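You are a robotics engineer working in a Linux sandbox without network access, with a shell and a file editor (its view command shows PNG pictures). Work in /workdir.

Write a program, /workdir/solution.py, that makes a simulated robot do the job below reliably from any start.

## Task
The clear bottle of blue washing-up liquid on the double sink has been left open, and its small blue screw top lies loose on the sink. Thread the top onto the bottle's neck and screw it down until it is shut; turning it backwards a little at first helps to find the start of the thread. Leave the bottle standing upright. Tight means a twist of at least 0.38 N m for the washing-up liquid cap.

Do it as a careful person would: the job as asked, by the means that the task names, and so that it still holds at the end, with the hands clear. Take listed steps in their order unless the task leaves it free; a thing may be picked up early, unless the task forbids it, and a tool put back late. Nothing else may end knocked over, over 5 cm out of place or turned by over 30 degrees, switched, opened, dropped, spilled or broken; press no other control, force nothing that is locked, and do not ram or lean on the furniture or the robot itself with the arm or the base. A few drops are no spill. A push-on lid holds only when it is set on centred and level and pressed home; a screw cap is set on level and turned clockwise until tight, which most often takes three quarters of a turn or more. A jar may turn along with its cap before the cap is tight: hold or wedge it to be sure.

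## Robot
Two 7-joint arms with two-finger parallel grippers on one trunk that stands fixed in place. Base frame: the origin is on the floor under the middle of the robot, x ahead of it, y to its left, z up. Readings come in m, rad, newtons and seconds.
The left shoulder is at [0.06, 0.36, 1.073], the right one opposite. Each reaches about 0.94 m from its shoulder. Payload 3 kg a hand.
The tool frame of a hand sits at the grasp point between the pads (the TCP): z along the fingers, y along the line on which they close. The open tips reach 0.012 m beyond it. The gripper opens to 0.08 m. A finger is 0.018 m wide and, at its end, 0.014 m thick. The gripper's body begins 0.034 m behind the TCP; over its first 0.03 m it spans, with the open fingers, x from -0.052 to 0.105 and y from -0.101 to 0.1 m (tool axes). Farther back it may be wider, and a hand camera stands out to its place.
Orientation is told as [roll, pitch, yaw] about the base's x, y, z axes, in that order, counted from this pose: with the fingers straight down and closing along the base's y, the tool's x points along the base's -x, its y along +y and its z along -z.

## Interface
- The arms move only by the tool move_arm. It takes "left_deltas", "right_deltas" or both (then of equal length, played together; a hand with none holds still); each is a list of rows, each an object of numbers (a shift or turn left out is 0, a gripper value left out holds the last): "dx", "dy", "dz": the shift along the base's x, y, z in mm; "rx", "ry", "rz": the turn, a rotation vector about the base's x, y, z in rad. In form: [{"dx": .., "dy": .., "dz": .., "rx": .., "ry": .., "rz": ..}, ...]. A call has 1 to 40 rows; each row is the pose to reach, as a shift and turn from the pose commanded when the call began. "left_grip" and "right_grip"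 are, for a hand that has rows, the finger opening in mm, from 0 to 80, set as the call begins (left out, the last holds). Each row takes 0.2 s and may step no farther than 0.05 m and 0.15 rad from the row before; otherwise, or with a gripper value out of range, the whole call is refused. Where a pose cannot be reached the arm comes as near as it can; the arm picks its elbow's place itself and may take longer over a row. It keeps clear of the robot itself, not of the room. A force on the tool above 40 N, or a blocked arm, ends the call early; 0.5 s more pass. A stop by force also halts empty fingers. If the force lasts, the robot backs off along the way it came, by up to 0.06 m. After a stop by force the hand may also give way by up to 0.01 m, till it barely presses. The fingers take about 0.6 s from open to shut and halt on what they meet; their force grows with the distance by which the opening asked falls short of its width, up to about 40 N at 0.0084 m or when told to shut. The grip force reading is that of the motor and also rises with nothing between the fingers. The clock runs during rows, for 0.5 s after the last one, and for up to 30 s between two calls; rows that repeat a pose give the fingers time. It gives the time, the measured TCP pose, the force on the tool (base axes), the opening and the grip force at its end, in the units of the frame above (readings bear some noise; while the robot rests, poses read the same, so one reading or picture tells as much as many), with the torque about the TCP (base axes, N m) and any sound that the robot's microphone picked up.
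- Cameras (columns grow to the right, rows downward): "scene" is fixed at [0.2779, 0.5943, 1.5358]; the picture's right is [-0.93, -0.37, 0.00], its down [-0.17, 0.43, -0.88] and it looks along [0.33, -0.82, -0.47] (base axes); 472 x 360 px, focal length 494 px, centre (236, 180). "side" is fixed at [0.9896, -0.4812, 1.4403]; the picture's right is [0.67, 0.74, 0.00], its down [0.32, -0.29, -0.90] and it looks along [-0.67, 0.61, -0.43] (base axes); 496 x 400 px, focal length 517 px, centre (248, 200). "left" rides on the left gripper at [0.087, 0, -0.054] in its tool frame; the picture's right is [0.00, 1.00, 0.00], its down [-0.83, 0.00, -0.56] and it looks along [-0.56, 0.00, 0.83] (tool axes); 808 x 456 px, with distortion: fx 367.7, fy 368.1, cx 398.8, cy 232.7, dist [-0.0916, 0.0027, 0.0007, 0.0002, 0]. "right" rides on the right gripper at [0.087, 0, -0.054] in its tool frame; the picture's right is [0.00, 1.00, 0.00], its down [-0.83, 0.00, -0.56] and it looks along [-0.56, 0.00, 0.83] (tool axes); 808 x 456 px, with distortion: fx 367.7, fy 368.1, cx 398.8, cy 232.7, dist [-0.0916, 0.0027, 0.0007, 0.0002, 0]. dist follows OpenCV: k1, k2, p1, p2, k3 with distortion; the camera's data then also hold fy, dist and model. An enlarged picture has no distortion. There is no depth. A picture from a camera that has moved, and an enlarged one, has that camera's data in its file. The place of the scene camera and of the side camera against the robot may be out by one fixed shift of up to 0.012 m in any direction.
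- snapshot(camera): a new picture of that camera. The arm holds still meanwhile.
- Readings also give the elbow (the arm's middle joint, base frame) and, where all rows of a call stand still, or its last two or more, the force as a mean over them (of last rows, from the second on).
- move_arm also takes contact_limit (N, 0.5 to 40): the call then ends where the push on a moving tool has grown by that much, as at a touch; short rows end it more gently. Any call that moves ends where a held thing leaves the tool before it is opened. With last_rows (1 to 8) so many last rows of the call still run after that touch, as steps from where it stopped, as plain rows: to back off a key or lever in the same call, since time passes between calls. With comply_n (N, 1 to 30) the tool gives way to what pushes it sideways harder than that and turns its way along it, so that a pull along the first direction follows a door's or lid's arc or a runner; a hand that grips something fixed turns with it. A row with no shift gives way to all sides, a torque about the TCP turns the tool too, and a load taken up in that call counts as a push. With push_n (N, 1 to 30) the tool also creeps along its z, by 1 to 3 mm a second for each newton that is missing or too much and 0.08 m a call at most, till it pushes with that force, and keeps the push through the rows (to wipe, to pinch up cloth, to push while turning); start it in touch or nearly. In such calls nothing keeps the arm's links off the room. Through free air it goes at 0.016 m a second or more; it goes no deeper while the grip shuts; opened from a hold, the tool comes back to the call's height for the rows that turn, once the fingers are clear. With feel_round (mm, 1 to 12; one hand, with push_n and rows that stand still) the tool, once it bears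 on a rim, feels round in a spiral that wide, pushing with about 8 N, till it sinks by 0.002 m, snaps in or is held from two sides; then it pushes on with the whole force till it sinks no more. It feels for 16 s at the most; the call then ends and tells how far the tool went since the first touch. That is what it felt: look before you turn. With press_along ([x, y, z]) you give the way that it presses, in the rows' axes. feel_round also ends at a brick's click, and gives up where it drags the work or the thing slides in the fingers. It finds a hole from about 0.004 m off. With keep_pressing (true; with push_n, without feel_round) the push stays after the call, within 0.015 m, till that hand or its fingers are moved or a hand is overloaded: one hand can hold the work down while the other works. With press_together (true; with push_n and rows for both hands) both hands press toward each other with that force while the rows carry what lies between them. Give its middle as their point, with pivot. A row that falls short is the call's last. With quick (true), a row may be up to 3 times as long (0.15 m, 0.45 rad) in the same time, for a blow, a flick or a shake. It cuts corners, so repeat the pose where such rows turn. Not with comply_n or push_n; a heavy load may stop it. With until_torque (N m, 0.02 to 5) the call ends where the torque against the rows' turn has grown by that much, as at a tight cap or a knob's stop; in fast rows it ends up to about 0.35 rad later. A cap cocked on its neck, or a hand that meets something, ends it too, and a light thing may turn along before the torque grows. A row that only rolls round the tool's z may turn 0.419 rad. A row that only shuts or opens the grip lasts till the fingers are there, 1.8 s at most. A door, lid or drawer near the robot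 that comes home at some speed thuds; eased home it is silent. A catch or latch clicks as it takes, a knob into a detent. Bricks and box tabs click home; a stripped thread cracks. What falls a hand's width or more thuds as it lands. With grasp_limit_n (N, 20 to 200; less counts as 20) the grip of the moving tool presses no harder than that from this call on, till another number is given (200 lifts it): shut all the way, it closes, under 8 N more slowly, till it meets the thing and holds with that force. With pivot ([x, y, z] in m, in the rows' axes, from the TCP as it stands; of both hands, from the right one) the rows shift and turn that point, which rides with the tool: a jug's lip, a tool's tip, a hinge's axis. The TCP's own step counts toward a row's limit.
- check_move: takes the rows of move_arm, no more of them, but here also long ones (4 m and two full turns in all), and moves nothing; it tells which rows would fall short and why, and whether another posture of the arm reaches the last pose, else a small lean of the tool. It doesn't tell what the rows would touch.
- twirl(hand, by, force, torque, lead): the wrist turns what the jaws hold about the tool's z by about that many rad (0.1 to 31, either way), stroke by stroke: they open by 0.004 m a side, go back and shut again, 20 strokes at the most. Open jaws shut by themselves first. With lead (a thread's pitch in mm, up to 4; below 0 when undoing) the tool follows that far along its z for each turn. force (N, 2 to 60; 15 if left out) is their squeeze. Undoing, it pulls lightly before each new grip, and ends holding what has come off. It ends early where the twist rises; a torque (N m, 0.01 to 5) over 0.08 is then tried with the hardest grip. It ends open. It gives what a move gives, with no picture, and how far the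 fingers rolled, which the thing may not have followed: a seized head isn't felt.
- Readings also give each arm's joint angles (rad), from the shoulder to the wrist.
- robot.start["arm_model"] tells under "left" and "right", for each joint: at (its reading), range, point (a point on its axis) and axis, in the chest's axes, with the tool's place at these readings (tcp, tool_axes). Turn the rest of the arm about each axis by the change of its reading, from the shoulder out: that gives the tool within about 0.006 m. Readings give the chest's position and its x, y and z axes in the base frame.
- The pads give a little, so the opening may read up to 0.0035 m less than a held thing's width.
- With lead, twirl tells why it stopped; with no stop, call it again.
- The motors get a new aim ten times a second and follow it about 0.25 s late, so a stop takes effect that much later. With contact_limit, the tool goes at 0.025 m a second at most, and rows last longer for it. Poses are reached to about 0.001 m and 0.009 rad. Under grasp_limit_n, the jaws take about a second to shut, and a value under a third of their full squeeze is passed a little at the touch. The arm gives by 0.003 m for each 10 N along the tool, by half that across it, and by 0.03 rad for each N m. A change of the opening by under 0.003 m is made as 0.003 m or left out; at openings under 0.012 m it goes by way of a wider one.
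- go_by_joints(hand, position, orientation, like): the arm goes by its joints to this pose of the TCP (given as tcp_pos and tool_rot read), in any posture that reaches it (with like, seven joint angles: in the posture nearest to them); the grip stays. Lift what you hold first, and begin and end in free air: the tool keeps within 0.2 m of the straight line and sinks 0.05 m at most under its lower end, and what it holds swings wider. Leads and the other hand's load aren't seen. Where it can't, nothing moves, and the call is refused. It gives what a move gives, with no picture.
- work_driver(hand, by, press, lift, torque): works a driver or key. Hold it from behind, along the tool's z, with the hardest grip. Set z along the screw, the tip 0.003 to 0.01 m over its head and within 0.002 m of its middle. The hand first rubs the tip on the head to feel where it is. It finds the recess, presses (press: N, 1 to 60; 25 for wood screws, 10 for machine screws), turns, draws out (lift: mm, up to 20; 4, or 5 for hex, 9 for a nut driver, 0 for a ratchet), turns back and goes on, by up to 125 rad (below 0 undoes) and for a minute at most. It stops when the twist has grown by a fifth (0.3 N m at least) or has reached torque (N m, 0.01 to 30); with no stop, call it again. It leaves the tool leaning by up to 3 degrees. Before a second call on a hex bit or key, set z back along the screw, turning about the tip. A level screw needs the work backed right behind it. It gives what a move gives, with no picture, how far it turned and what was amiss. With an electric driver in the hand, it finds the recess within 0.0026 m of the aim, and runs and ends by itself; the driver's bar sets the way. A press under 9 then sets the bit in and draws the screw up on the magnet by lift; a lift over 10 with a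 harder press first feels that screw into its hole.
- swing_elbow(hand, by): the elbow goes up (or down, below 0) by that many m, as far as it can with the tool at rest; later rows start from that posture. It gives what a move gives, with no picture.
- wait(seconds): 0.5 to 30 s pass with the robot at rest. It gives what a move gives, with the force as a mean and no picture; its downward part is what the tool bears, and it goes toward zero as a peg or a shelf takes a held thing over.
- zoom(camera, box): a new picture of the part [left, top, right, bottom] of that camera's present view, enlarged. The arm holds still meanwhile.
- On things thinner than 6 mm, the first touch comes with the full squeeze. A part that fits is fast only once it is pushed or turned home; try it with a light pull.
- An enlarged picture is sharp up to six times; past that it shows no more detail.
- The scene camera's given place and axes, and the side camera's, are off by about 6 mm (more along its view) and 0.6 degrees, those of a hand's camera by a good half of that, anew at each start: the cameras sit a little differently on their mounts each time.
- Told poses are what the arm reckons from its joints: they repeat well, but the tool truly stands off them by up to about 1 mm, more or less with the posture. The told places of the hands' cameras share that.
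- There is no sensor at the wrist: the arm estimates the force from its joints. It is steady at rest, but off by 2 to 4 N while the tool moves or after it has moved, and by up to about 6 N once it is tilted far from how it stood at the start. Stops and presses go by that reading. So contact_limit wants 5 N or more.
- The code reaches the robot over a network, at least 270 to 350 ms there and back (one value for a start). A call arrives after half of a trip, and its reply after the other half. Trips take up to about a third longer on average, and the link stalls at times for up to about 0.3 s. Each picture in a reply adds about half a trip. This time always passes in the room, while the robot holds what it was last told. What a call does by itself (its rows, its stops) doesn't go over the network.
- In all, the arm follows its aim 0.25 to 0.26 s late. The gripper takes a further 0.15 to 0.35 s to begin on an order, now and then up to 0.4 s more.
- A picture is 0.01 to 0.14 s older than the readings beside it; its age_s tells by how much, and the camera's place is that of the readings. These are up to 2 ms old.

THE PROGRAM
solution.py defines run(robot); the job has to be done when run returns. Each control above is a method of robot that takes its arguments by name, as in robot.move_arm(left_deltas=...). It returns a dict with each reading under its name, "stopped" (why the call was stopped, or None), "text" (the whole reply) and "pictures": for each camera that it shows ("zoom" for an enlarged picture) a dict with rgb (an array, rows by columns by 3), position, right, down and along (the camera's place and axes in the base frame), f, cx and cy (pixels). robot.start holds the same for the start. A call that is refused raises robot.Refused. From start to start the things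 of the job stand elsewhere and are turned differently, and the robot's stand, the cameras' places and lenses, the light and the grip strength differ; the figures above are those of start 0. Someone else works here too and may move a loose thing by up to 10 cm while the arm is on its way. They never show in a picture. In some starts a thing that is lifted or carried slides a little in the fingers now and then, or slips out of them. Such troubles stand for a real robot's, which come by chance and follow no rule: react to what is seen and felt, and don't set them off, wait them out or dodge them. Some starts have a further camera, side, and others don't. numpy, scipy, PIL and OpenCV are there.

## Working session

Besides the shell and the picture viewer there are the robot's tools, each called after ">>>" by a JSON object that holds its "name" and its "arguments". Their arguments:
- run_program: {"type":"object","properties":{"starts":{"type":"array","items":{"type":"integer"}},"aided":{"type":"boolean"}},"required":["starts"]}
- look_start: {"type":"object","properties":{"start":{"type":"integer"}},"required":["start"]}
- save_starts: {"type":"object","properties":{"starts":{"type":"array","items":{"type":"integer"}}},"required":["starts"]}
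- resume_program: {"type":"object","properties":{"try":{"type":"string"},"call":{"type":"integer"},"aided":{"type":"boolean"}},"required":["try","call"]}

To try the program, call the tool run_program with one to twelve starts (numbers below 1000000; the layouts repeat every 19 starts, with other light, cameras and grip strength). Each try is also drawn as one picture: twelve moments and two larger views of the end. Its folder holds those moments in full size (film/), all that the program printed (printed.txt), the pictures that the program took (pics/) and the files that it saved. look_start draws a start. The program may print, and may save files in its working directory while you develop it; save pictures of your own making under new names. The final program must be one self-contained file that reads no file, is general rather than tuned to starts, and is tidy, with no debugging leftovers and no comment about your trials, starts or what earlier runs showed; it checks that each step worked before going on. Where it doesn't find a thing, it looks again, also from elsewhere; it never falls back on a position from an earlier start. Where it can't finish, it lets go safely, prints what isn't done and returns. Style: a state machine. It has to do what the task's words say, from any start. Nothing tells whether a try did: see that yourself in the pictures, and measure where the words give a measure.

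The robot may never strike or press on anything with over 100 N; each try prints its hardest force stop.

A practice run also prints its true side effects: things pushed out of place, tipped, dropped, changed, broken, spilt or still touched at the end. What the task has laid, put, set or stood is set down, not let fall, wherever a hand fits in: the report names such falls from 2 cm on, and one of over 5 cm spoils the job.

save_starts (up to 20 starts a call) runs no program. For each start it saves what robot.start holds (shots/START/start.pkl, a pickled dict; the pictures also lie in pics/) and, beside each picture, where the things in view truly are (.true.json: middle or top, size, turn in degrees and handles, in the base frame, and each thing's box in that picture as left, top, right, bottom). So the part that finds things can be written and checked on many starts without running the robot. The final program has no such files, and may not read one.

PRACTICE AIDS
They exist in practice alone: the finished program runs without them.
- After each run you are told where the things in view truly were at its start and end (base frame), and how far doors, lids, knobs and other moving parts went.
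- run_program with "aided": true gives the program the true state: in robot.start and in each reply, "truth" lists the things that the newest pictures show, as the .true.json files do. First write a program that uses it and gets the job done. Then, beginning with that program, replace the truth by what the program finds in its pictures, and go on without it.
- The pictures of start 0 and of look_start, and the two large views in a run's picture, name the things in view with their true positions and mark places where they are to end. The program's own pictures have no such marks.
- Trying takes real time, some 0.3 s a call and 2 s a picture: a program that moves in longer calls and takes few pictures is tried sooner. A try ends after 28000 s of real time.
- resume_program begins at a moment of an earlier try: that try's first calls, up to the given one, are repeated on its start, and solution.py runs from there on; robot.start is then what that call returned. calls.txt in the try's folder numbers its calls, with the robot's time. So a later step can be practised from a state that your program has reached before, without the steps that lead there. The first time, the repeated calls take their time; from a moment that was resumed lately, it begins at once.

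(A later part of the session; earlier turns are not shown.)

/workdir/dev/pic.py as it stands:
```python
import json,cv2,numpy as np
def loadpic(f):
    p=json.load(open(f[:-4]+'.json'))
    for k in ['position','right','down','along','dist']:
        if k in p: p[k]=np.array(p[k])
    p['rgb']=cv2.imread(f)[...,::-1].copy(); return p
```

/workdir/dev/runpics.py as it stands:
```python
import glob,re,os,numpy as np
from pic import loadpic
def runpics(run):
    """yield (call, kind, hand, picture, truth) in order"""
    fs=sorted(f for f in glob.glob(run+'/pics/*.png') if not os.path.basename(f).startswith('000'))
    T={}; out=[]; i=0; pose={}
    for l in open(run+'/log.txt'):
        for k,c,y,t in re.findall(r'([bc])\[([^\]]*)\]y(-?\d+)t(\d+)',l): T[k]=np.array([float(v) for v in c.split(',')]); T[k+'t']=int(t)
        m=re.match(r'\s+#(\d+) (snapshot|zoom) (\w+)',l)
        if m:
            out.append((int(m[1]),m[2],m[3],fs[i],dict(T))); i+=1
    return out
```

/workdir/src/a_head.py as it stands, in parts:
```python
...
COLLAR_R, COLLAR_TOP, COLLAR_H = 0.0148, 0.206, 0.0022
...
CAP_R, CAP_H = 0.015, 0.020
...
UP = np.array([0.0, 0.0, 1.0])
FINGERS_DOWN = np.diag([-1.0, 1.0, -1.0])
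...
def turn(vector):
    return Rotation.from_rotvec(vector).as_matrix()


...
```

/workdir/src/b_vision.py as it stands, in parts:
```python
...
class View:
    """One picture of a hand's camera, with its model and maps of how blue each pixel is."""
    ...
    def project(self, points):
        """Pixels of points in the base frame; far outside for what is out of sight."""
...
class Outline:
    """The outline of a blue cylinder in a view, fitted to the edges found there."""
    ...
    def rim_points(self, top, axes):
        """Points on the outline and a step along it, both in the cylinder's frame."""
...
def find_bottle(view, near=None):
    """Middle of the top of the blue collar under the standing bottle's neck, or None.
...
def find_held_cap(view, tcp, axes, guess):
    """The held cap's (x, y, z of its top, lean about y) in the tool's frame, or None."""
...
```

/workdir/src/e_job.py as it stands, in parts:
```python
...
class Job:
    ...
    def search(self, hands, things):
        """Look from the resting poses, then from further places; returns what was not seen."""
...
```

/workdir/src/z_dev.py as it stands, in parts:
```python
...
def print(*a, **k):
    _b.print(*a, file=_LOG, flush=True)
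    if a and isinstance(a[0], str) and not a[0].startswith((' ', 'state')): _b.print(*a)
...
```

>>> {"name": "run_program", "arguments": {"starts": [1201,5322,17843,40904,88125,123456,250007,333338,471109,600010,777771,912342], "aided": false}}

```text
start 1201: the program ran to its end; ended at 157 s after 78 calls; force stops 0; side effects: none; picture: runs/014_start1201/film.png
truly, at the start (base frame, m): washing-up liquid middle [0.553, 0.036, 0.987], turned 95.0 degrees; washing-up liquid cap middle [0.65, 0.07, 0.885], turned 180.0 degrees; near sink tap spout middle [1.014, 0.285, 1.288], turned to -48.0 degrees (shut -70.0, open 70.0)
truly, at the end (base frame, m): washing-up liquid middle [0.553, 0.03, 0.987], turned 99.0 degrees; washing-up liquid cap middle [0.553, 0.03, 1.094], turned -44.0 degrees
truly, parts that move: near sink tap spout turns from -70 (shut) to 70 (open) degrees: -48 at the start, -48 to -48 on the way, -48 at the end; near sink tap knob turns from 0 (shut) to 90 (open) degrees: 0 at the start, 0 to 0 on the way, 0 at the end
SUNK [-2.5 -0.4  1. ]
twist 0.61 N m after 0.73 turns
collar at [ 0.5503 -0.0704  1.0814]
done: the cap is tight and the bottle stands upright

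start 5322: the program ran to its end; ended at 142 s after 73 calls; force stops 0; side effects: none; picture: runs/014_start5322/film.png
truly, at the start (base frame, m): washing-up liquid middle [0.75, 0.07, 0.987], turned 180.0 degrees; far sink tap spout middle [0.994, -0.263, 1.362], turned to 0.0 degrees (shut -70.0, open 70.0); washing-up liquid cap middle [0.65, 0.07, 0.885], turned 180.0 degrees; far sink tap knob middle [1.004, -0.263, 1.204], turned to 0.0 degrees (shut 0.0, open 90.0)
truly, at the end (base frame, m): washing-up liquid middle [0.75, 0.07, 0.987], turned -180.0 degrees; washing-up liquid cap middle [0.75, 0.07, 1.094], turned 9.0 degrees
truly, parts that move: far sink tap spout turns from -70 (shut) to 70 (open) degrees: 0 at the start, 0 to 0 on the way, 0 at the end; far sink tap knob turns from 0 (shut) to 90 (open) degrees: 0 at the start, 0 to 0 on the way, 0 at the end; near sink tap knob turns from 0 (shut) to 90 (open) degrees: 0 at the start, 0 to 0 on the way, 0 at the end
SUNK [-0.2  0.2  0.4]
twist 0.61 N m after 0.74 turns
collar at [0.6081 0.0721 1.0811]
done: the cap is tight and the bottle stands upright

start 17843: the program ran to its end; ended at 159 s after 74 calls; force stops 0; side effects: none; picture: runs/014_start17843/film.png
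truly, at the start (base frame, m): washing-up liquid middle [0.75, 0.07, 0.987], turned 180.0 degrees; far sink tap knob middle [1.004, -0.263, 1.204], turned to 0.0 degrees (shut 0.0, open 90.0); washing-up liquid cap middle [0.65, 0.07, 0.885], turned 180.0 degrees
truly, at the end (base frame, m): washing-up liquid middle [0.749, 0.069, 0.987], turned 177.0 degrees; washing-up liquid cap middle [0.749, 0.069, 1.094], turned 12.0 degrees
truly, parts that move: far sink tap knob turns from 0 (shut) to 90 (open) degrees: 0 at the start, 0 to 0 on the way, 0 at the end; near sink tap knob turns from 0 (shut) to 90 (open) degrees: 0 at the start, 0 to 0 on the way, 0 at the end
SUNK [-5.2 -3.8 -0.4]
twist 0.66 N m after 0.73 turns
collar at [0.6156 0.0833 1.08  ]
done: the cap is tight and the bottle stands upright

start 40904: the program ran to its end; ended at 147 s after 74 calls; force stops 0; side effects: none; picture: runs/014_start40904/film.png
truly, at the start (base frame, m): washing-up liquid middle [0.75, 0.02, 0.987], turned 180.0 degrees; far sink tap knob middle [1.004, -0.313, 1.204], turned to 0.0 degrees (shut 0.0, open 90.0); far sink tap spout middle [0.994, -0.313, 1.362], turned to 0.0 degrees (shut -70.0, open 70.0)
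truly, at the end (base frame, m): washing-up liquid middle [0.75, 0.019, 0.987], turned -180.0 degrees
truly, parts that move: far sink tap knob turns from 0 (shut) to 90 (open) degrees: 0 at the start, 0 to 0 on the way, 0 at the end; far sink tap spout turns from -70 (shut) to 70 (open) degrees: 0 at the start, 0 to 0 on the way, 0 at the end; near sink tap knob turns from 0 (shut) to 90 (open) degrees: 0 at the start, 0 to 0 on the way, 0 at the end; near sink tap spout turns from -70 (shut) to 70 (open) degrees: -48 at the start, -48 to -48 on the way, -48 at the end
SUNK [-0.2 -0.3  0.4]
twist 0.58 N m after 0.75 turns
collar at [0.6476 0.0213 1.0795]
done: the cap is tight and the bottle stands upright

start 88125: the program ran to its end; ended at 154 s after 76 calls; force stops 0; side effects: none; picture: runs/014_start88125/film.png
truly, at the start (base frame, m): washing-up liquid middle [0.749, -0.03, 0.987], turned 180.0 degrees
truly, at the end (base frame, m): washing-up liquid middle [0.75, -0.032, 0.987], turned -180.0 degrees
truly, parts that move: near sink tap knob turns from 0 (shut) to 90 (open) degrees: 0 at the start, 0 to 0 on the way, 0 at the end; far sink tap knob turns from 0 (shut) to 90 (open) degrees: 0 at the start, 0 to 0 on the way, 0 at the end; near sink tap spout turns from -70 (shut) to 70 (open) degrees: -48 at the start, -48 to -48 on the way, -48 at the end
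SUNK [-3.3  0.1  0.2]
twist 0.62 N m after 0.75 turns
collar at [ 0.6776 -0.0277  1.0814]
done: the cap is tight and the bottle stands upright

start 123456: the program ran to its end; ended at 161 s after 77 calls; force stops 0; side effects: none; picture: runs/014_start123456/film.png
truly, at the start (base frame, m): washing-up liquid middle [0.544, 0.001, 0.987], turned -180.0 degrees; washing-up liquid cap middle [0.65, 0.02, 0.885], turned -180.0 degrees
truly, at the end (base frame, m): washing-up liquid middle [0.543, 0.001, 0.987], turned -180.0 degrees; washing-up liquid cap middle [0.543, 0.001, 1.094], turned 10.0 degrees
truly, parts that move: near sink tap knob turns from 0 (shut) to 90 (open) degrees: 0 at the start, 0 to 0 on the way, 0 at the end; near sink tap spout turns from -70 (shut) to 70 (open) degrees: -48 at the start, -48 to -48 on the way, -48 at the end
SUNK [-0.1 -0.1 -0.4]
twist 0.59 N m after 0.74 turns
collar at [0.5442 0.1447 1.081 ]
done: the cap is tight and the bottle stands upright

start 250007: the program ran to its end; ended at 150 s after 73 calls; force stops 0; side effects: none; picture: runs/014_start250007/film.png
truly, at the start (base frame, m): washing-up liquid middle [0.746, -0.03, 0.987], turned 180.0 degrees; far sink tap knob middle [1.004, -0.363, 1.204], turned to 0.0 degrees (shut 0.0, open 90.0)
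truly, at the end (base frame, m): washing-up liquid middle [0.746, -0.029, 0.987], turned -180.0 degrees
truly, parts that move: far sink tap knob turns from 0 (shut) to 90 (open) degrees: 0 at the start, 0 to 0 on the way, 0 at the end; near sink tap knob turns from 0 (shut) to 90 (open) degrees: 0 at the start, 0 to 0 on the way, 0 at the end; near sink tap spout turns from -70 (shut) to 70 (open) degrees: -48 at the start, -48 to -48 on the way, -48 at the end
SUNK [-2.8 -0.9 -0. ]
twist 0.64 N m after 0.74 turns
collar at [ 0.6813 -0.0309  1.0802]
done: the cap is tight and the bottle stands upright

start 333338: the program ran to its end; ended at 144 s after 73 calls; force stops 0; side effects: none; picture: runs/014_start333338/film.png
truly, at the start (base frame, m): washing-up liquid middle [0.75, 0.07, 0.987], turned 180.0 degrees
truly, at the end (base frame, m): washing-up liquid middle [0.751, 0.07, 0.987], turned -180.0 degrees; washing-up liquid cap middle [0.751, 0.07, 1.094], turned 13.0 degrees
truly, parts that move: near sink tap knob turns from 0 (shut) to 90 (open) degrees: 0 at the start, 0 to 0 on the way, 0 at the end; far sink tap knob turns from 0 (shut) to 90 (open) degrees: 0 at the start, 0 to 0 on the way, 0 at the end
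SUNK [-0.7 -0.1  0.6]
twist 0.51 N m after 0.73 turns
collar at [0.613  0.0652 1.0807]
done: the cap is tight and the bottle stands upright

start 471109: the program ran to its end; ended at 152 s after 78 calls; force stops 0; side effects: none; picture: runs/014_start471109/film.png
truly, at the start (base frame, m): washing-up liquid middle [0.553, 0.036, 0.987], turned 95.0 degrees; far sink tap spout middle [0.994, -0.263, 1.362], turned to 0.0 degrees (shut -70.0, open 70.0); far sink tap knob middle [1.004, -0.263, 1.204], turned to 0.0 degrees (shut 0.0, open 90.0); near sink tap spout middle [1.014, 0.285, 1.288], turned to -48.0 degrees (shut -70.0, open 70.0)
truly, at the end (base frame, m): washing-up liquid middle [0.558, 0.037, 0.987], turned 93.0 degrees; washing-up liquid cap middle [0.558, 0.037, 1.094], turned -50.0 degrees
truly, parts that move: far sink tap spout turns from -70 (shut) to 70 (open) degrees: 0 at the start, 0 to 0 on the way, 0 at the end; far sink tap knob turns from 0 (shut) to 90 (open) degrees: 0 at the start, 0 to 0 on the way, 0 at the end; near sink tap spout turns from -70 (shut) to 70 (open) degrees: -48 at the start, -48 to -48 on the way, -48 at the end; near sink tap knob turns from 0 (shut) to 90 (open) degrees: 0 at the start, 0 to 0 on the way, 0 at the end
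SUNK [-0.4 -0.5  0.2]
twist 0.72 N m after 0.74 turns
collar at [ 0.5449 -0.0666  1.0812]
done: the cap is tight and the bottle stands upright

start 600010: the program ran to its end; ended at 144 s after 74 calls; force stops 0; side effects: none; picture: runs/014_start600010/film.png
truly, at the start (base frame, m): washing-up liquid middle [0.746, 0.07, 0.987], turned 180.0 degrees
truly, at the end (base frame, m): washing-up liquid middle [0.746, 0.07, 0.987], turned 180.0 degrees; washing-up liquid cap middle [0.746, 0.07, 1.094], turned 14.0 degrees
truly, parts that move: near sink tap knob turns from 0 (shut) to 90 (open) degrees: 0 at the start, 0 to 0 on the way, 0 at the end; far sink tap knob turns from 0 (shut) to 90 (open) degrees: 0 at the start, 0 to 0 on the way, 0 at the end; near sink tap spout turns from -70 (shut) to 70 (open) degrees: -48 at the start, -48 to -48 on the way, -48 at the end
SUNK [0.3 0.5 0.1]
twist 0.48 N m after 0.73 turns
collar at [0.6087 0.0645 1.0816]
done: the cap is tight and the bottle stands upright

start 777771: the program ran to its end; ended at 152 s after 75 calls; force stops 0; side effects: none; picture: runs/014_start777771/film.png
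truly, at the start (base frame, m): washing-up liquid middle [0.801, -0.03, 0.987], turned 180.0 degrees; washing-up liquid cap middle [0.7, -0.03, 0.885], turned 180.0 degrees
truly, at the end (base frame, m): washing-up liquid middle [0.801, -0.03, 0.987], turned -180.0 degrees
truly, parts that move: near sink tap knob turns from 0 (shut) to 90 (open) degrees: 0 at the start, 0 to 0 on the way, 0 at the end; near sink tap spout turns from -70 (shut) to 70 (open) degrees: -48 at the start, -48 to -48 on the way, -48 at the end
SUNK [-0.3  0.1  0.2]
twist 0.48 N m after 0.73 turns
collar at [ 0.6807 -0.0336  1.0812]
done: the cap is tight and the bottle stands upright

start 912342: the program ran to its end; ended at 163 s after 83 calls; force stops 0; side effects: none; picture: runs/014_start912342/film.png
truly, at the start (base frame, m): washing-up liquid middle [0.603, 0.02, 0.987], turned 177.0 degrees
truly, at the end (base frame, m): washing-up liquid middle [0.603, 0.018, 0.987], turned 178.0 degrees; washing-up liquid cap middle [0.603, 0.018, 1.094], turned 11.0 degrees
truly, parts that move: near sink tap knob turns from 0 (shut) to 90 (open) degrees: 0 at the start, 0 to 0 on the way, 0 at the end; near sink tap spout turns from -70 (shut) to 70 (open) degrees: -48 at the start, -48 to -48 on the way, -48 at the end
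SUNK [-0.3 -0.7  0.1]
twist 0.54 N m after 0.74 turns
collar at [0.5955 0.0894 1.0797]
done: the cap is tight and the bottle stands upright
```

```bash
cd /workdir && for s in 17843 88125 250007; do echo == $s; sed -n '/state: set_cap/,/state: run_down/p' runs/014_start$s/log.txt | cut -c1-330; done
```

```text
== 17843
state: set_cap
  #39 65.5 move r {} [0.6105,0.0731,1.1501] [-0.003,-0.005,1.6] w0.0285 g30.7 Fz1.3 Tz-0.04,-0.06 | 
  #40 zoom right
     held [-0.0031  0.0001 -0.0039  0.0007] share 0.86 true None
     collar [0.6096 0.0778 1.0789]
  #41 67.2 move r {} [0.6105,0.075,1.1349] [0.002,0.002,1.6] w0.0285 g31.1 Fz1.8 Tz-0.03,0.05 | 
  #42 zoom right
     held [-0.0031  0.0002 -0.0039 -0.0017] share 0.87 true None
     collar [0.6095 0.0782 1.0793]
  #43 69.2 move r {} [0.6097,0.0749,1.1197] [0.003,0.002,1.6] w0.0285 g31.5 Fz2.5 Tz-0.03,-0.16 | 
  #44 71.3 move r {'contact_limit': 6} [0.6093,0.0755,1.1148] [-0.004,-0.004,1.6] w0.0285 g31.1 Fz1.6 Tz0.02,-0.05 |  stopped in row 7 (right hand): the force on the tool changed by as much as was asked; the commanded pose now lies on the row's line, as far along as the tool got
  #45 90.0 move r {'push_n': 6,'feel_round': 5} [0.6135,0.0803,1.1017] [0.01,0.01,1.595] w0.0285 g31.2 Fz8.3 Tz0.02,-0.04 |  the right tool went since the first touch: [0.0042, 0.0049, 0.0002]
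SUNK [-5.2 -3.8 -0.4]
state: start_thread
  #46 91.5 move r {'push_n': 5,'until_torque': 0.15} [0.6139,0.0802,1.1018] [0.012,0.007,1.668] w0.0285 g31.1 Fz1.3 Tz0.08,0.05 |  stopped in row 4 (right hand): the torque grew by the amount asked; the commanded pose is now the measured one
  #47 96.0 move r {'push_n': 5,'until_torque': 0.3} [0.6123,0.0821,1.1002] [-0.004,-0.002,-0.533] w0.0285 g31.5 Fz3.7 Tz-0.02,-0.26 | 
  #48 97.9 move r {'contact_limit': 6} [0.6124,0.0819,1.1012] [-0.007,-0.003,-0.532] w0.0285 g30.9 Fz1.4 Tz-0.06,-0.19 |  stopped in row 5 (right hand): the force on the tool changed by as much as was asked; the commanded pose now lies on the row's line, as far along as the tool got
  #49 99.2 move r {'grip': 50.0} [0.6124,0.0819,1.1012] [-0.007,-0.003,-0.532] w0.0496 g0.1 Fz1.2 Tz-0.08,-0.19 | 
state: run_down
== 88125
state: set_cap
  #39 69.8 move r {} [0.677,-0.0323,1.1486] [0.0,0.002,1.601] w0.0288 g27.6 Fz-0.5 Tz-0.05,-0.04 | 
  #40 zoom right
     held [-0.0029 -0.0006 -0.006  -0.0071] share 0.86 true None
     collar [ 0.6769 -0.0295  1.0806]
  #41 71.6 move r {} [0.6767,-0.0328,1.1338] [0.002,0.009,1.599] w0.0288 g28.4 Fz-0.6 Tz-0.05,-0.05 | 
  #42 zoom right
     held [-0.0028 -0.0004 -0.0059 -0.0081] share 0.84 true None
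     collar [ 0.6765 -0.0302  1.0806]
  #43 73.9 move r {} [0.6767,-0.033,1.1184] [0.002,0.01,1.6] w0.0288 g27.8 Fz-0.4 Tz-0.05,-0.05 | 
  #44 76.0 move r {'contact_limit': 6} [0.6765,-0.033,1.1144] [-0.001,0.007,1.6] w0.0288 g28.2 Fz0.5 Tz-0.08,-0.01 |  stopped in row 6 (right hand): the force on the tool changed by as much as was asked; the commanded pose now lies on the row's line, as far along as the tool got
  #45 82.1 move r {'push_n': 6,'feel_round': 5} [0.676,-0.0298,1.1005] [-0.011,0.01,1.599] w0.0288 g28.4 Fz0.5 Tz-0.01,0.05 |  the right tool went since the first touch: [-0.0002, 0.003, -0.0134] stopped in row 2 (right hand): it sank and bears again, or is held from two sides; the commanded pose is now the measured one
SUNK [-3.3  0.1  0.2]
state: start_thread
  #46 83.6 move r {'push_n': 5,'until_torque': 0.15} [0.6761,-0.0298,1.1005] [-0.012,0.01,1.655] w0.0288 g27.7 Fz0.8 Tz0.18,-0.12 |  stopped in row 4 (right hand): the torque grew by the amount asked; the commanded pose is now the measured one
  #47 88.3 move r {'push_n': 5,'until_torque': 0.3} [0.6754,-0.0266,1.0993] [-0.004,0.0,-0.543] w0.0288 g27.9 Fz3.0 Tz-0.16,-0.03 | 
  #48 90.5 move r {'contact_limit': 6} [0.6744,-0.0261,1.1011] [-0.01,0.002,-0.543] w0.0288 g27.5 Fz-1.6 Tz-0.09,-0.03 |  stopped in row 7 (right hand): the force on the tool changed by as much as was asked; the commanded pose now lies on the row's line, as far along as the tool got
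  #49 92.1 move r {'grip': 50.0} [0.6744,-0.0256,1.1014] [-0.012,0.01,-0.543] w0.0497 g0.0 Fz-1.6 Tz-0.07,-0.06 | 
state: run_down
== 250007
state: set_cap
  #39 68.3 move r {} [0.6804,-0.0382,1.149] [0.0,0.004,1.606] w0.0286 g34.2 Fz-0.1 Tz0.34,-0.06 | 
  #40 zoom right
     held [-0.0028 -0.001  -0.0055 -0.0074] share 0.84 true None
     collar [ 0.6807 -0.0327  1.0795]
  #41 70.1 move r {} [0.6795,-0.0355,1.1341] [0.0,0.003,1.595] w0.0286 g34.6 Fz0.8 Tz0.35,-0.07 | 
  #42 zoom right
     held [-0.0027 -0.0007 -0.0054 -0.0092] share 0.83 true None
     collar [ 0.6801 -0.0328  1.08  ]
  #43 72.3 move r {} [0.6796,-0.0354,1.1176] [-0.003,0.011,1.595] w0.0286 g33.2 Fz0.1 Tz0.42,-0.03 | 
  #44 74.3 move r {'contact_limit': 6} [0.6792,-0.0356,1.1142] [-0.005,0.011,1.595] w0.0286 g33.4 Fz1.2 Tz0.43,-0.03 |  stopped in row 6 (right hand): the force on the tool changed by as much as was asked; the commanded pose now lies on the row's line, as far along as the tool got
  #45 80.9 move r {'push_n': 6,'feel_round': 5} [0.6803,-0.0328,1.1007] [0.0,0.012,1.597] w0.0286 g34.4 Fz0.9 Tz0.49,-0.05 |  the right tool went since the first touch: [0.0005, 0.0028, -0.0133] stopped in row 2 (right hand): it sank and bears again, or is held from two sides; the commanded pose is now the measured one
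SUNK [-2.8 -0.9 -0. ]
state: start_thread
  #46 82.4 move r {'push_n': 5,'until_torque': 0.15} [0.6803,-0.033,1.1007] [0.0,0.011,1.658] w0.0286 g34.0 Fz1.0 Tz0.53,0.03 |  stopped in row 4 (right hand): the torque grew by the amount asked; the commanded pose is now the measured one
  #47 87.1 move r {'push_n': 5,'until_torque': 0.3} [0.6797,-0.03,1.0993] [-0.009,0.0,-0.539] w0.0286 g34.4 Fz4.3 Tz0.4,-0.07 | 
  #48 89.1 move r {'contact_limit': 6} [0.6794,-0.0298,1.1007] [-0.005,0.002,-0.541] w0.0286 g34.0 Fz0.0 Tz0.47,-0.06 |  stopped in row 6 (right hand): the force on the tool changed by as much as was asked; the commanded pose now lies on the row's line, as far along as the tool got
  #49 90.6 move r {'grip': 50.0} [0.679,-0.0284,1.1007] [-0.003,0.011,-0.539] w0.0497 g0.0 Fz1.2 Tz0.27,0.1 | 
state: run_down
```

```bash
cd /workdir && ls runs/014_start17843/pics | tail -30; for d in runs/014_*; do echo "$d: $(grep -h 'held \[' $d/log.txt | sed 's/true None//; s/     held//' | tr '\n' ' ')"; done
```

```text
007_right.json
007_right.png
008_left.json
008_left.png
009_right.json
009_right.png
012_right.json
012_right.png
014_right.json
014_right.png
017_right.json
017_right.png
019_right.json
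019_right.png
021_right.json
021_right.png
031_zoom.json
031_zoom.png
034_left.json
034_left.png
036_left.json
036_left.png
050_zoom.json
050_zoom.png
052_zoom.json
052_zoom.png
081_zoom.json
081_zoom.png
092_left.json
092_left.png
runs/014_start1201:  [-0.0028 -0.0003 -0.0017  0.0026] share 0.93   [-0.0029 -0.0001 -0.0017  0.0039] share 0.90   [-0.0029 -0.0001 -0.0019  0.0038] share 0.92  
runs/014_start123456:  [-0.0023  0.0003 -0.0031 -0.0005] share 0.79   [-0.0024  0.0004 -0.003   0.003 ] share 0.82   [-0.0024  0.0004 -0.0031  0.0044] share 0.84  
runs/014_start17843:  [-0.0028  0.0003 -0.0042  0.0032] share 0.82   [-0.0031  0.0001 -0.0039  0.0007] share 0.86   [-0.0031  0.0002 -0.0039 -0.0017] share 0.87  
runs/014_start250007:  [-0.0024  0.0004 -0.0058 -0.0032] share 0.87   [-0.0028 -0.001  -0.0055 -0.0074] share 0.84   [-0.0027 -0.0007 -0.0054 -0.0092] share 0.83  
runs/014_start333338:  [-0.0015  0.0001 -0.0046 -0.001 ] share 0.87   [-0.0018  0.0001 -0.0045 -0.0017] share 0.89   [-0.0018  0.0001 -0.0043 -0.0033] share 0.89  
runs/014_start40904:  [-0.0022  0.0002 -0.0041 -0.0016] share 0.87   [-0.0023 -0.0002 -0.0039 -0.0015] share 0.86   [-0.0024 -0.0002 -0.004  -0.0025] share 0.86  
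runs/014_start471109:  [-0.0018 -0.0004 -0.0041  0.0034] share 0.86   [-0.0018  0.0001 -0.0038  0.0038] share 0.89   [-0.0018 -0.0001 -0.004   0.0037] share 0.89  
runs/014_start5322:  [-0.0018  0.     -0.0056  0.0006] share 0.89   [-0.0019 -0.0002 -0.0052 -0.0008] share 0.86   [-0.0019 -0.0002 -0.0052 -0.0013] share 0.87  
runs/014_start600010:  [-0.0005  0.0011 -0.0039  0.0045] share 0.82   [-0.0005  0.0009 -0.0036  0.0055] share 0.82   [-0.0005  0.0009 -0.0037  0.0067] share 0.84  
runs/014_start777771:  [-0.0017 -0.0006 -0.0047 -0.0003] share 0.90   [-0.002  -0.0006 -0.0046 -0.0048] share 0.80   [-0.0019 -0.0005 -0.0045 -0.0065] share 0.83  
runs/014_start88125:  [-0.0025 -0.0004 -0.0061 -0.0038] share 0.84   [-0.0029 -0.0006 -0.006  -0.0071] share 0.86   [-0.0028 -0.0004 -0.0059 -0.0081] share 0.84  
runs/014_start912342:  [-0.0023  0.0004 -0.004  -0.0003] share 0.84   [-0.0026  0.0003 -0.0038 -0.0018] share 0.84   [-0.0026  0.0003 -0.0038 -0.0035] share 0.83  
```

```bash
cd /workdir && for d in runs/012_* runs/011_*; do echo "$d $(grep -h 'held \[' $d/log.txt | tail -1 | cut -c10-) $(grep -h '  collar \[' $d/log.txt | tail -1) $(grep -h SUNK $d/log.txt | head -1) fr=$(grep -c feel_round $d/log.txt)"; done; sed -n '/state: set_cap/,/state: start_th/p' runs/012_start27/log.txt | cut -c1-300; cat dev/t_bias.py | head -60
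```

```text
runs/012_start20  [-0.0027  0.0008 -0.0027  0.0008] share 0.81 true [-0.0016 -0.0009 -0.0036]      collar [0.5432 0.0999 1.0791] SUNK [-0.   0.6 -0.8] fr=0
runs/012_start22  [-0.0024  0.0004 -0.0044 -0.0059] share 0.86 true [ 0.0002 -0.0001 -0.005 ]      collar [ 0.6795 -0.0293  1.0799] SUNK [-0.8 -0.2  0.2] fr=0
runs/012_start23  [-0.0022 -0.0002 -0.0046  0.0016] share 0.86 true [ 0.0004 -0.0004 -0.0042]      collar [ 0.553  -0.0699  1.0812] SUNK [-1.3 -0.8  1.5] fr=1
runs/012_start24  [-0.0025 -0.0003 -0.0056 -0.005 ] share 0.87 true [-0.0008 -0.0002 -0.0049]      collar [ 0.6762 -0.0313  1.0809] SUNK [-0.5 -0.1  0.2] fr=0
runs/012_start25  [-0.002  -0.0002 -0.0039 -0.0068] share 0.87 true [ 0.0002  0.0002 -0.0055]      collar [ 0.6736 -0.0299  1.0795] SUNK [-0.5 -0.4  0.5] fr=1
runs/012_start27  [-0.0023 -0.0006 -0.0053 -0.0038] share 0.88 true [-0.0005 -0.0002 -0.0053]      collar [0.6511 0.0163 1.0808] SUNK [ 1.6  1.  -0.3] fr=1
runs/012_start29  [-0.0019  0.0003 -0.0045 -0.0039] share 0.89 true [-0.0006 -0.     -0.0049]      collar [0.5457 0.1504 1.0795] SUNK [-0.9 -0.  -0.2] fr=0
runs/012_start30  [-0.0026 -0.0001 -0.0045 -0.0014] share 0.87 true [-0.0006 -0.0002 -0.0048]      collar [0.6145 0.0664 1.0796] SUNK [-0.3 -0.3 -0. ] fr=0
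runs/012_start32  [-0.0016  0.0004 -0.0039 -0.008 ] share 0.84 true [ 0.0009 -0.0009 -0.0047]      collar [0.5489 0.1406 1.0801] SUNK [-0.5 -0.1  0.8] fr=0
runs/012_start33  [-0.0024  0.0013 -0.0022  0.0009] share 0.80 true [-0.0008  0.0002 -0.0024]      collar [0.6472 0.016  1.0801] SUNK [-0.6  0.2  0.1] fr=0
runs/012_start35  [-0.0022 -0.0005 -0.0018  0.0048] share 0.87 true [ 0.0002 -0.0004 -0.0027]      collar [0.6458 0.0186 1.0794] SUNK [-0.5  0.4 -0.3] fr=1
runs/012_start36  [-0.002   0.0003 -0.0022  0.0008] share 0.83 true [-0.0014  0.0006 -0.003 ]      collar [0.6506 0.0186 1.0801] SUNK [-0.3  0.1  0.6] fr=0
runs/011_start0  [-0.0016 -0.0014 -0.0051  0.0034] share 0.88 true [ 0.0004  0.0003 -0.0064]      collar [0.6003 0.0872 1.0787] SUNK [-0.2  0.5 -1. ] fr=0
runs/011_start10  [ 0.0005 -0.0015 -0.0038 -0.    ] share 0.90 true [ 0.0007  0.0002 -0.0047]      collar [0.5505 0.1401 1.0797] SUNK [-0.3  0.3 -0.2] fr=0
runs/011_start12  [-0.0003 -0.0012 -0.0032  0.0113] share 0.87 true [ 0.0001  0.0003 -0.0036]      collar [0.652  0.0158 1.0805] SUNK [-0.3  0.5 -0.1] fr=0
runs/011_start14  [-0.0007 -0.0017 -0.0041 -0.0118] share 0.92 true [ 0.0021 -0.0004 -0.0062]      collar [0.649  0.0166 1.0791] SUNK [-0.2 -0.3 -0.5] fr=0
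runs/011_start2  [-0.0018  0.0012 -0.002  -0.0026] share 0.87 true [-0.0015  0.0005 -0.0028]      collar [0.612  0.0623 1.0801] SUNK [-0.5 -0.2  0.2] fr=0
runs/011_start3  [ 0.0017 -0.0022 -0.002   0.008 ] share 0.97 true [ 0.0025 -0.0004 -0.0025]      collar [ 0.6846 -0.0324  1.0798] SUNK [ 0.3 -0.2  0.1] fr=0
runs/011_start4  [-0.0011 -0.0001 -0.0035  0.017 ] share 0.78 true [-0.0001  0.0002 -0.0039]      collar [ 0.5454 -0.0654  1.0806] SUNK [-0.7  0.3  0.4] fr=0
runs/011_start5  [-0.0037 -0.0002 -0.0015 -0.0036] share 0.84 true [-0.0004  0.0001 -0.0028]      collar [ 0.6786 -0.0323  1.0794] SUNK [ 3.1 -2.6 -0.1] fr=1
runs/011_start6  [-0.0058  0.0004 -0.0049 -0.0059] share 0.88 true [-0.0008  0.0002 -0.0053]      collar [ 0.6806 -0.0324  1.0798] SUNK [-2.9 -0.7 -0.2] fr=1
runs/011_start7  [-0.     -0.0023 -0.0039 -0.0008] share 0.84 true [ 0.0019  0.0007 -0.005 ]      collar [0.651  0.0177 1.0798] SUNK [-0.5 -0.4  0.3] fr=0
runs/011_start8  [ 0.0009 -0.0016 -0.0042  0.01  ] share 0.92 true [ 0.0024  0.0003 -0.0059]      collar [0.652  0.02   1.0784] SUNK [-0.3 -0.5 -0.9] fr=1
runs/011_start9  [-0.0003 -0.0024 -0.0022  0.0223] share 0.96 true [ 0.0018 -0.     -0.0027]      collar [0.6092 0.0712 1.0794] SUNK [ 0.4 -0.9 -0.4] fr=0
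state: set_cap
  #42 75.2 move r {} [0.6505,0.0135,1.1494] [-0.002,0.009,1.6] w0.0285 Fz-0.8 Tz-0.38,0.04 | b[0.651,0.016,0.988]y76t0 c[0.651,0.014,1.144]y-88t1
  #43 zoom right
     held [-0.0024 -0.0007 -0.0052 -0.0056] share 0.83 true [-0.0015  0.0004 -0.0056]
     collar [0.6513 0.0161 1.0802]
  #44 76.9 move r {} [0.6508,0.0144,1.1347] [-0.004,0.009,1.6] w0.0285 Fz-0.1 Tz-0.38,0.1 | b[0.651,0.016,0.988]y76t0 c[0.651,0.015,1.13]y-88t1
  #45 zoom right
     held [-0.0023 -0.0006 -0.0053 -0.0038] share 0.88 true [-0.0005 -0.0002 -0.0053]
     collar [0.6511 0.0163 1.0808]
  #46 79.1 move r {} [0.6507,0.0136,1.1195] [0.005,0.004,1.6] w0.0285 Fz0.9 Tz-0.39,0.23 | b[0.651,0.016,0.988]y76t0 c[0.651,0.015,1.115]y-88t1
  #47 81.2 move r {'contact_limit': 6} [0.6509,0.0141,1.115] [0.0,-0.002,1.601] w0.0285 Fz2.8 Tz-0.36,0.18 | b[0.651,0.016,0.988]y76t0 c[0.651,0.015,1.11]y-88t0 stopped in row 6 (right hand): the force on the tool changed by as much as was asked; the commanded pose now lies on the row's line, as far
  #48 90.8 move r {'push_n': 6,'feel_round': 5} [0.6496,0.0123,1.1018] [-0.003,-0.009,1.601] w0.0285 Fz4.2 Tz-0.41,-0.04 | b[0.65,0.015,0.988]y75t1 c[0.65,0.013,1.097]y-89t1 the right tool went since the first touch: [-0.0002, -0.0012, -0.0133] stopped in row 2 (right hand): it sank and bears again,
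SUNK [ 1.6  1.  -0.3]
state: start_thread
import sys; sys.path.insert(0,'/workdir/dev')
exec(''.join(open('/workdir/src/'+f).read() for f in ('a_head.py','b_vision.py')))
from runpics import *
np.set_printoptions(precision=1,suppress=True,linewidth=200)
old=Outline.edges
def mix(self,pixels,normals,reach):
    found,clear=old(self,pixels,normals,reach)
    offs=np.arange(-W,W+0.01,0.5)
    for _ in range(2):
        c=self.view.sample(self.view.rgb,pixels[:,None]+(found[:,None]+offs)[...,None]*normals[:,None])
        if MODE=='tint':
            c=(c[...,2]-c[...,:2].mean(-1))[...,None]
        d=c[:,0]-c[:,-1]
        a=((c-c[:,-1:])*d[:,None]).sum(-1)/((d*d).sum(-1)[:,None]+1)
        a=np.clip(a,0,1)
        found=found+np.clip((a[:,1:]+a[:,:-1]).sum(1)*0.25-W,-2,2)
    return found,clear
res={}
for run in sorted(glob.glob('/workdir/runs/010_*')):
    print(run)
    for n,kind,hand,f,T in runpics(run):
        p=loadpic(f); v=View(p,np.zeros(6)); rgb=p['rgb'].astype(np.float32); sp=rgb[::4,::4]+5
        v.rgb=rgb/np.clip(np.median(sp/sp[...,1:2],axis=(0,1)),0.75,1.3).astype(np.float32)
        for k,R,H,foot,dz in (('c',CAP_R,CAP_H,False,0.01),('b',COLLAR_R,COLLAR_H,True,0.094)):
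            if k not in T: continue
            top=T[k]+dz*UP
            if k=='c' and top[2]>0.9: foot=True
            d=np.linalg.norm(top-v.position)
            if d>0.33: continue
            r=[]
            for MODE,W in (('old',0),('tint',2.5),('rgb',2.5)):
                Outline.edges=old if MODE=='old' else mix
                o=Outline(v,R,H,foot); t,sh=o.fit(lambda p:(p,np.eye(3)),top,np.full(3,0.02),(0.006,0.004,0.002,0.0015))
                e=v.axes@(t-top)*1e3
                r.append((e,sh)); 
            if r[0][1]>0.7:
                print(n,kind[:4],hand[0],k,'d%.0f'%(d*1e3),*[f'{e} {sh:.2f}' for e,sh in r])
                res.setdefault((k,kind,d<0.17),[]).append([e[2] for e,_ in r])
for k,v in res.items(): print(k,len(v),np.mean(v,0),np.std(v,0))
```

View /workdir/runs/014_start17843/pics/052_zoom.png

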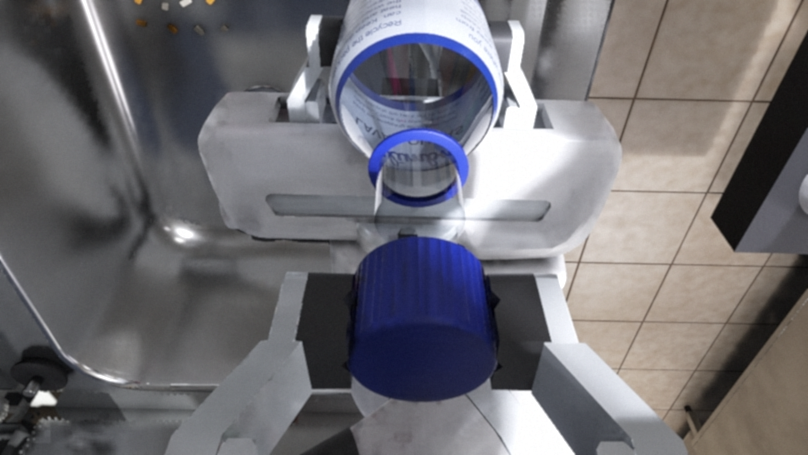

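```bash
cd /workdir && cat > dev/t_rel.py <<'EOF'
import re,glob,numpy as np
np.set_printoptions(precision=1,suppress=True,linewidth=200)
def vec(s): return np.array([float(x) for x in re.split('[ ,]+',s.strip()) if x])
R=[]
for f in sorted(glob.glob('/workdir/runs/012_*/log.txt')):
    L=open(f).read().split('state: set_cap')[1].split('state: start')[0].split('\n')
    for i,l in enumerate(L):
        if l.startswith('     held'):
            mv=L[i-2]; 
            yaw=vec(re.findall(r'\[([^\]]*)\]',mv)[1])[2]
            b=vec(re.search(r' b\[([^\]]*)\]',mv).group(1))
            h,t=[vec(x) for x in re.findall(r'\[([^\]]*)\]',l)]
            c=vec(re.findall(r'\[([^\]]*)\]',L[i+1])[0])
            ax=np.array([[-np.cos(yaw),-np.sin(yaw),0],[-np.sin(yaw),np.cos(yaw),0],[0,0,-1]])
            ce=ax@(c-np.r_[b[:2],1.081])*1e3; he=(h[:3]-t)*1e3
            print(f[14:25],'held err',he,'collar err',ce,'rel',he-ce, h[3]); R.append(np.r_[he,ce,he-ce])
R=np.array(R); print(R.mean(0),R.std(0))
EOF
python3 dev/t_rel.py; cat dev/runpics.py
```

```text
012_start20 held err [-2.   0.9  0.5] collar err [-0.6 -0.2  1.3] rel [-1.4  1.1 -0.8] 0.0006
012_start20 held err [-1.1  1.7  0.9] collar err [-0.9 -0.2  1.9] rel [-0.2  1.9 -1. ] 0.0008
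012_start22 held err [-2.   0.6  1.2] collar err [-0.3  0.4  1.4] rel [-1.7  0.2 -0.2] -0.0029
012_start22 held err [-2.6  0.5  0.6] collar err [-0.7  0.5  1.1] rel [-1.9  0.  -0.5] -0.0059
012_start23 held err [-2.3  0.2  1.1] collar err [-0.9 -0.3  0.7] rel [-1.4  0.5  0.4] -0.0018
012_start23 held err [-2.6  0.2 -0.4] collar err [-0.9 -0.5 -0.2] rel [-1.7  0.7 -0.2] 0.0016
012_start24 held err [-2.3  0.5  0.1] collar err [-0.6  0.7  0.7] rel [-1.7 -0.2 -0.6] -0.0037
012_start24 held err [-1.7 -0.1 -0.7] collar err [-0.7  0.8  0.1] rel [-1.  -0.9 -0.8] -0.005
012_start25 held err [-2.1 -0.7  1.9] collar err [0.2 0.3 1. ] rel [-2.3 -1.   0.9] -0.0033
012_start25 held err [-2.2 -0.4  1.6] collar err [-0.1  0.4  1.5] rel [-2.1 -0.8  0.1] -0.0068
012_start27 held err [-0.9 -1.1  0.4] collar err [-0.1 -0.3  0.8] rel [-0.8 -0.8 -0.4] -0.0056
012_start27 held err [-1.8 -0.4  0. ] collar err [-0.3 -0.1  0.2] rel [-1.5 -0.3 -0.2] -0.0038
012_start29 held err [-2.5  0.1  0.9] collar err [-0.   0.2  1. ] rel [-2.5 -0.1 -0.1] -0.0026
012_start29 held err [-1.3  0.3  0.4] collar err [-0.4  0.3  1.5] rel [-0.9  0.  -1.1] -0.0039
012_start30 held err [-3.4  1.1  0.3] collar err [-1.8  0.9  1.3] rel [-1.6  0.2 -1. ] -0.0014
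012_start30 held err [-2.   0.1  0.3] collar err [-1.4  0.5  1.4] rel [-0.6 -0.4 -1.1] -0.0014
012_start32 held err [-2.2  0.6  1.3] collar err [-1.1  0.6  1.8] rel [-1.1  0.  -0.5] -0.0048
012_start32 held err [-2.5  1.3  0.8] collar err [-1.6  1.   0.9] rel [-0.9  0.3 -0.1] -0.008
012_start33 held err [-2.   1.2  0.8] collar err [-0.8  1.2  0.7] rel [-1.2  0.   0.1] 0.0019
012_start33 held err [-1.6  1.1  0.2] collar err [-1.   0.8  0.9] rel [-0.6  0.3 -0.7] 0.0009
012_start35 held err [-1.8 -0.1  1.4] collar err [-0.7 -0.1  2. ] rel [-1.1  0.  -0.6] 0.0044
012_start35 held err [-2.4 -0.1  0.9] collar err [-0.6  0.2  1.6] rel [-1.8 -0.3 -0.7] 0.0048
012_start36 held err [-2.3  0.2  1.2] collar err [-0.8 -0.3  1.6] rel [-1.5  0.5 -0.4] 0.0011
012_start36 held err [-0.6 -0.3  0.8] collar err [ 0.4 -0.6  0.9] rel [-1.   0.3 -0.1] 0.0008
[-2.   0.3  0.7 -0.7  0.2  1.1 -1.3  0.1 -0.4] [0.6 0.7 0.6 0.5 0.5 0.5 0.6 0.6 0.5]
import glob,re,os,numpy as np
from pic import loadpic
def runpics(run):
    """yield (call, kind, hand, picture, truth) in order"""
    fs=sorted(f for f in glob.glob(run+'/pics/*.png') if not os.path.basename(f).startswith('000'))
    T={}; out=[]; i=0; pose={}
    for l in open(run+'/log.txt'):
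        for k,c,y,t in re.findall(r'([bc])\[([^\]]*)\]y(-?\d+)t(\d+)',l): T[k]=np.array([float(v) for v in c.split(',')]); T[k+'t']=int(t)
        m=re.match(r'\s+#(\d+) (snapshot|zoom) (\w+)',l)
        if m:
            out.append((int(m[1]),m[2],m[3],fs[i],dict(T))); i+=1
    return out
```

```bash
cd /workdir && cat dev/pic.py; cat > dev/t_held.py <<'EOF'
import sys; sys.path.insert(0,'/workdir/dev')
exec(''.join(open('/workdir/src/'+f).read() for f in ('a_head.py','b_vision.py')))
from runpics import *
np.set_printoptions(precision=1,suppress=True,linewidth=200)
def tool_of(p):
    A=np.array([p[k] for k in ('right','down','along')],float)
    M=np.array([[0,1,0],[-0.83,0,-0.56],[-0.56,0,0.83]]); M=M/np.linalg.norm(M,axis=1,keepdims=True)
    return A.T@M
def poses(run):
    P={};out={}
    for l in open(run+'/log.txt'):
        m=re.match(r'\s+#(\d+) [\d.]+ \w+ ([lr]) \{.*?\} \[([^\]]*)\] \[([^\]]*)\]',l)
        if m: P[m[2]]=(np.array(eval(m[3])),Rotation.from_euler('xyz',eval(m[4])).as_matrix()@FINGERS_DOWN)
        m=re.match(r'\s+#(\d+) (snapshot|zoom) (\w)',l)
        if m and m[3] in P: out[int(m[1])]=P[m[3]]
    return out
if __name__=='__main__':
  ims=[]
  for run in ['012_start22','012_start25','012_start30','012_start33']:
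    run='/workdir/runs/'+run; PO=poses(run)
    z=[x for x in runpics(run) if x[1]=='zoom'][2]
    n,kind,hand,f,T=z
    p=loadpic(f); tcp,axes=PO[n]; v=View(p,PO[n],np.zeros(6))
    val=find_held_cap(v,tcp,axes,np.array([0,0,-0.005,0]))
    top=tcp+axes@val[:3]; ax=axes@turn([0,val[3],0])@FINGERS_DOWN
    o=Outline(v,CAP_R,CAP_H); pts,_=o.rim_points(top,ax); px=v.project(top+pts@ax.T)
    col=find_bottle(v,near=T['b']); o2=Outline(v,COLLAR_R,COLLAR_H); px2=v.project(col+o2.rim_points(col,np.eye(3))[0])
    im=(255*(p['rgb']/255.)**0.6).astype(np.uint8)
    x0,y0=300,100; S=3
    im=cv2.resize(im[y0:y0+330,x0:x0+230],None,fx=S,fy=S,interpolation=cv2.INTER_CUBIC)
    for q in np.r_[px,px2]: cv2.circle(im,tuple(np.round((q-[x0,y0]+0.5)*S-0.5).astype(int)),1,(255,255,0),-1)
    ims.append(im); print(val*1e3,(T['c']+0.01*UP-tcp)@axes*1e3)
  cv2.imwrite('/workdir/dev/held.png',np.hstack(ims[:2])[...,::-1])
EOF
python3 dev/t_held.py
```

```text
import json,cv2,numpy as np
def loadpic(f):
    p=json.load(open(f[:-4]+'.json'))
    for k in ['position','right','down','along','dist']:
        if k in p: p[k]=np.array(p[k])
    p['rgb']=cv2.imread(f)[...,::-1].copy(); return p
[-2.5  1.5 -0.7 -6.2] [ 0.2 -0.1 -5. ]
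[-3.3 -3.4  1.2 -5.9] [ 0.2  0.2 -5.5]
[-3.9 -0.4 -5.6  0.2] [-0.6 -0.2 -4.8]
[-5.   3.   2.9 -0.4] [-0.8  0.2 -2.4]
```

View /workdir/dev/held.png

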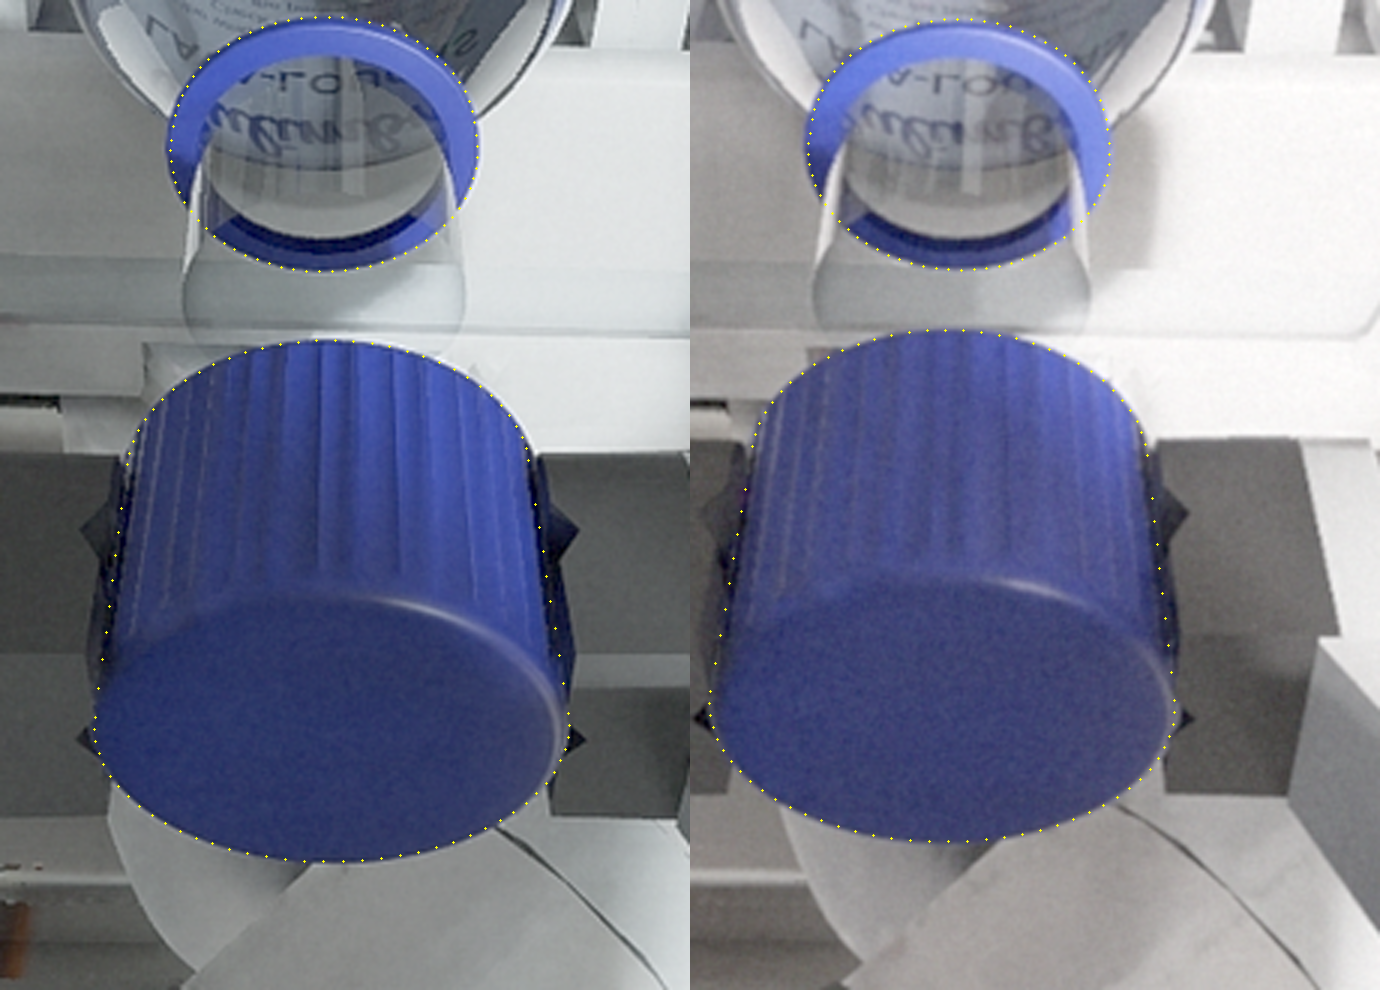

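```bash
cd /workdir && cat > dev/t_held2.py <<'EOF'
exec(open('/workdir/dev/t_held.py').read().split("if __name__")[0])
D=[]
for run in sorted(glob.glob('/workdir/runs/012_*')):
    PO=poses(run); off={}; OFF={}
    for l in open(run+'/log.txt'):
        m=re.match(r'\s+saw \w+ by (\w+)',l)
        if m: off[m[1]]=np.array([float(x) for x in re.findall(r'\[([^\]]*)\]',l)[-1].split()])*1e-3
        m=re.match(r'\s+#(\d+) zoom (\w+)',l)
        if m: OFF[int(m[1])]=off[m[2]]
    for n,kind,hand,f,T in [x for x in runpics(run) if x[1]=='zoom'][1:3]:
        D.append((View(loadpic(f),PO[n],OFF[n]),PO[n],T))
for CAP_R,CAP_H,COLLAR_R in ((0.015,0.02,0.0148),(0.0147,0.02,0.0148),(0.0147,0.02,0.01465),(0.0146,0.02,0.01465),(0.0147,0.0196,0.01465)):
    R=[]
    for v,(tcp,axes),T in D:
        val=find_held_cap(v,tcp,axes,np.array([0,0,-0.005,0]))
        he=val[:3]-(T['c']+0.01*UP-tcp)@axes
        col=find_bottle(v,near=T['b']); ce=(col-np.r_[T['b'][:2],1.081])@axes
        R.append(np.r_[he,ce,he-ce,val[3],find_held_cap.info/100]*1e3)
    R=np.array(R); print(CAP_R,CAP_H,COLLAR_R,R.mean(0),R.std(0))
EOF
python3 dev/t_held2.py
```

```text
0.015 0.02 0.0148 [-2.   0.4  0.7 -0.7  0.4  1.1 -1.3  0.  -0.4 -1.2  8.5] [0.4 0.5 0.6 0.5 0.5 0.5 0.5 0.6 0.6 2.1 0.3]
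0.0147 0.02 0.0148 [-0.9  0.4 -0.  -0.7  0.4  1.1 -0.2  0.  -1.2  1.2  8.5] [0.4 0.5 0.5 0.5 0.5 0.5 0.5 0.6 0.5 1.9 0.3]
0.0147 0.02 0.01465 [-0.9  0.4 -0.   0.2  0.4 -0.  -1.1  0.   0.   1.2  8.5] [0.4 0.5 0.5 0.5 0.5 0.5 0.5 0.6 0.6 1.9 0.3]
0.0146 0.02 0.01465 [-0.5  0.4 -0.3  0.2  0.4 -0.  -0.7  0.  -0.2  2.2  8.6] [0.4 0.5 0.5 0.5 0.5 0.5 0.5 0.6 0.5 2.1 0.3]
0.0147 0.0196 0.01465 [-0.2  0.4 -0.3  0.2  0.4 -0.  -0.4  0.  -0.2 -1.2  8.4] [0.4 0.5 0.5 0.5 0.5 0.5 0.5 0.6 0.6 1.9 0.3]
```

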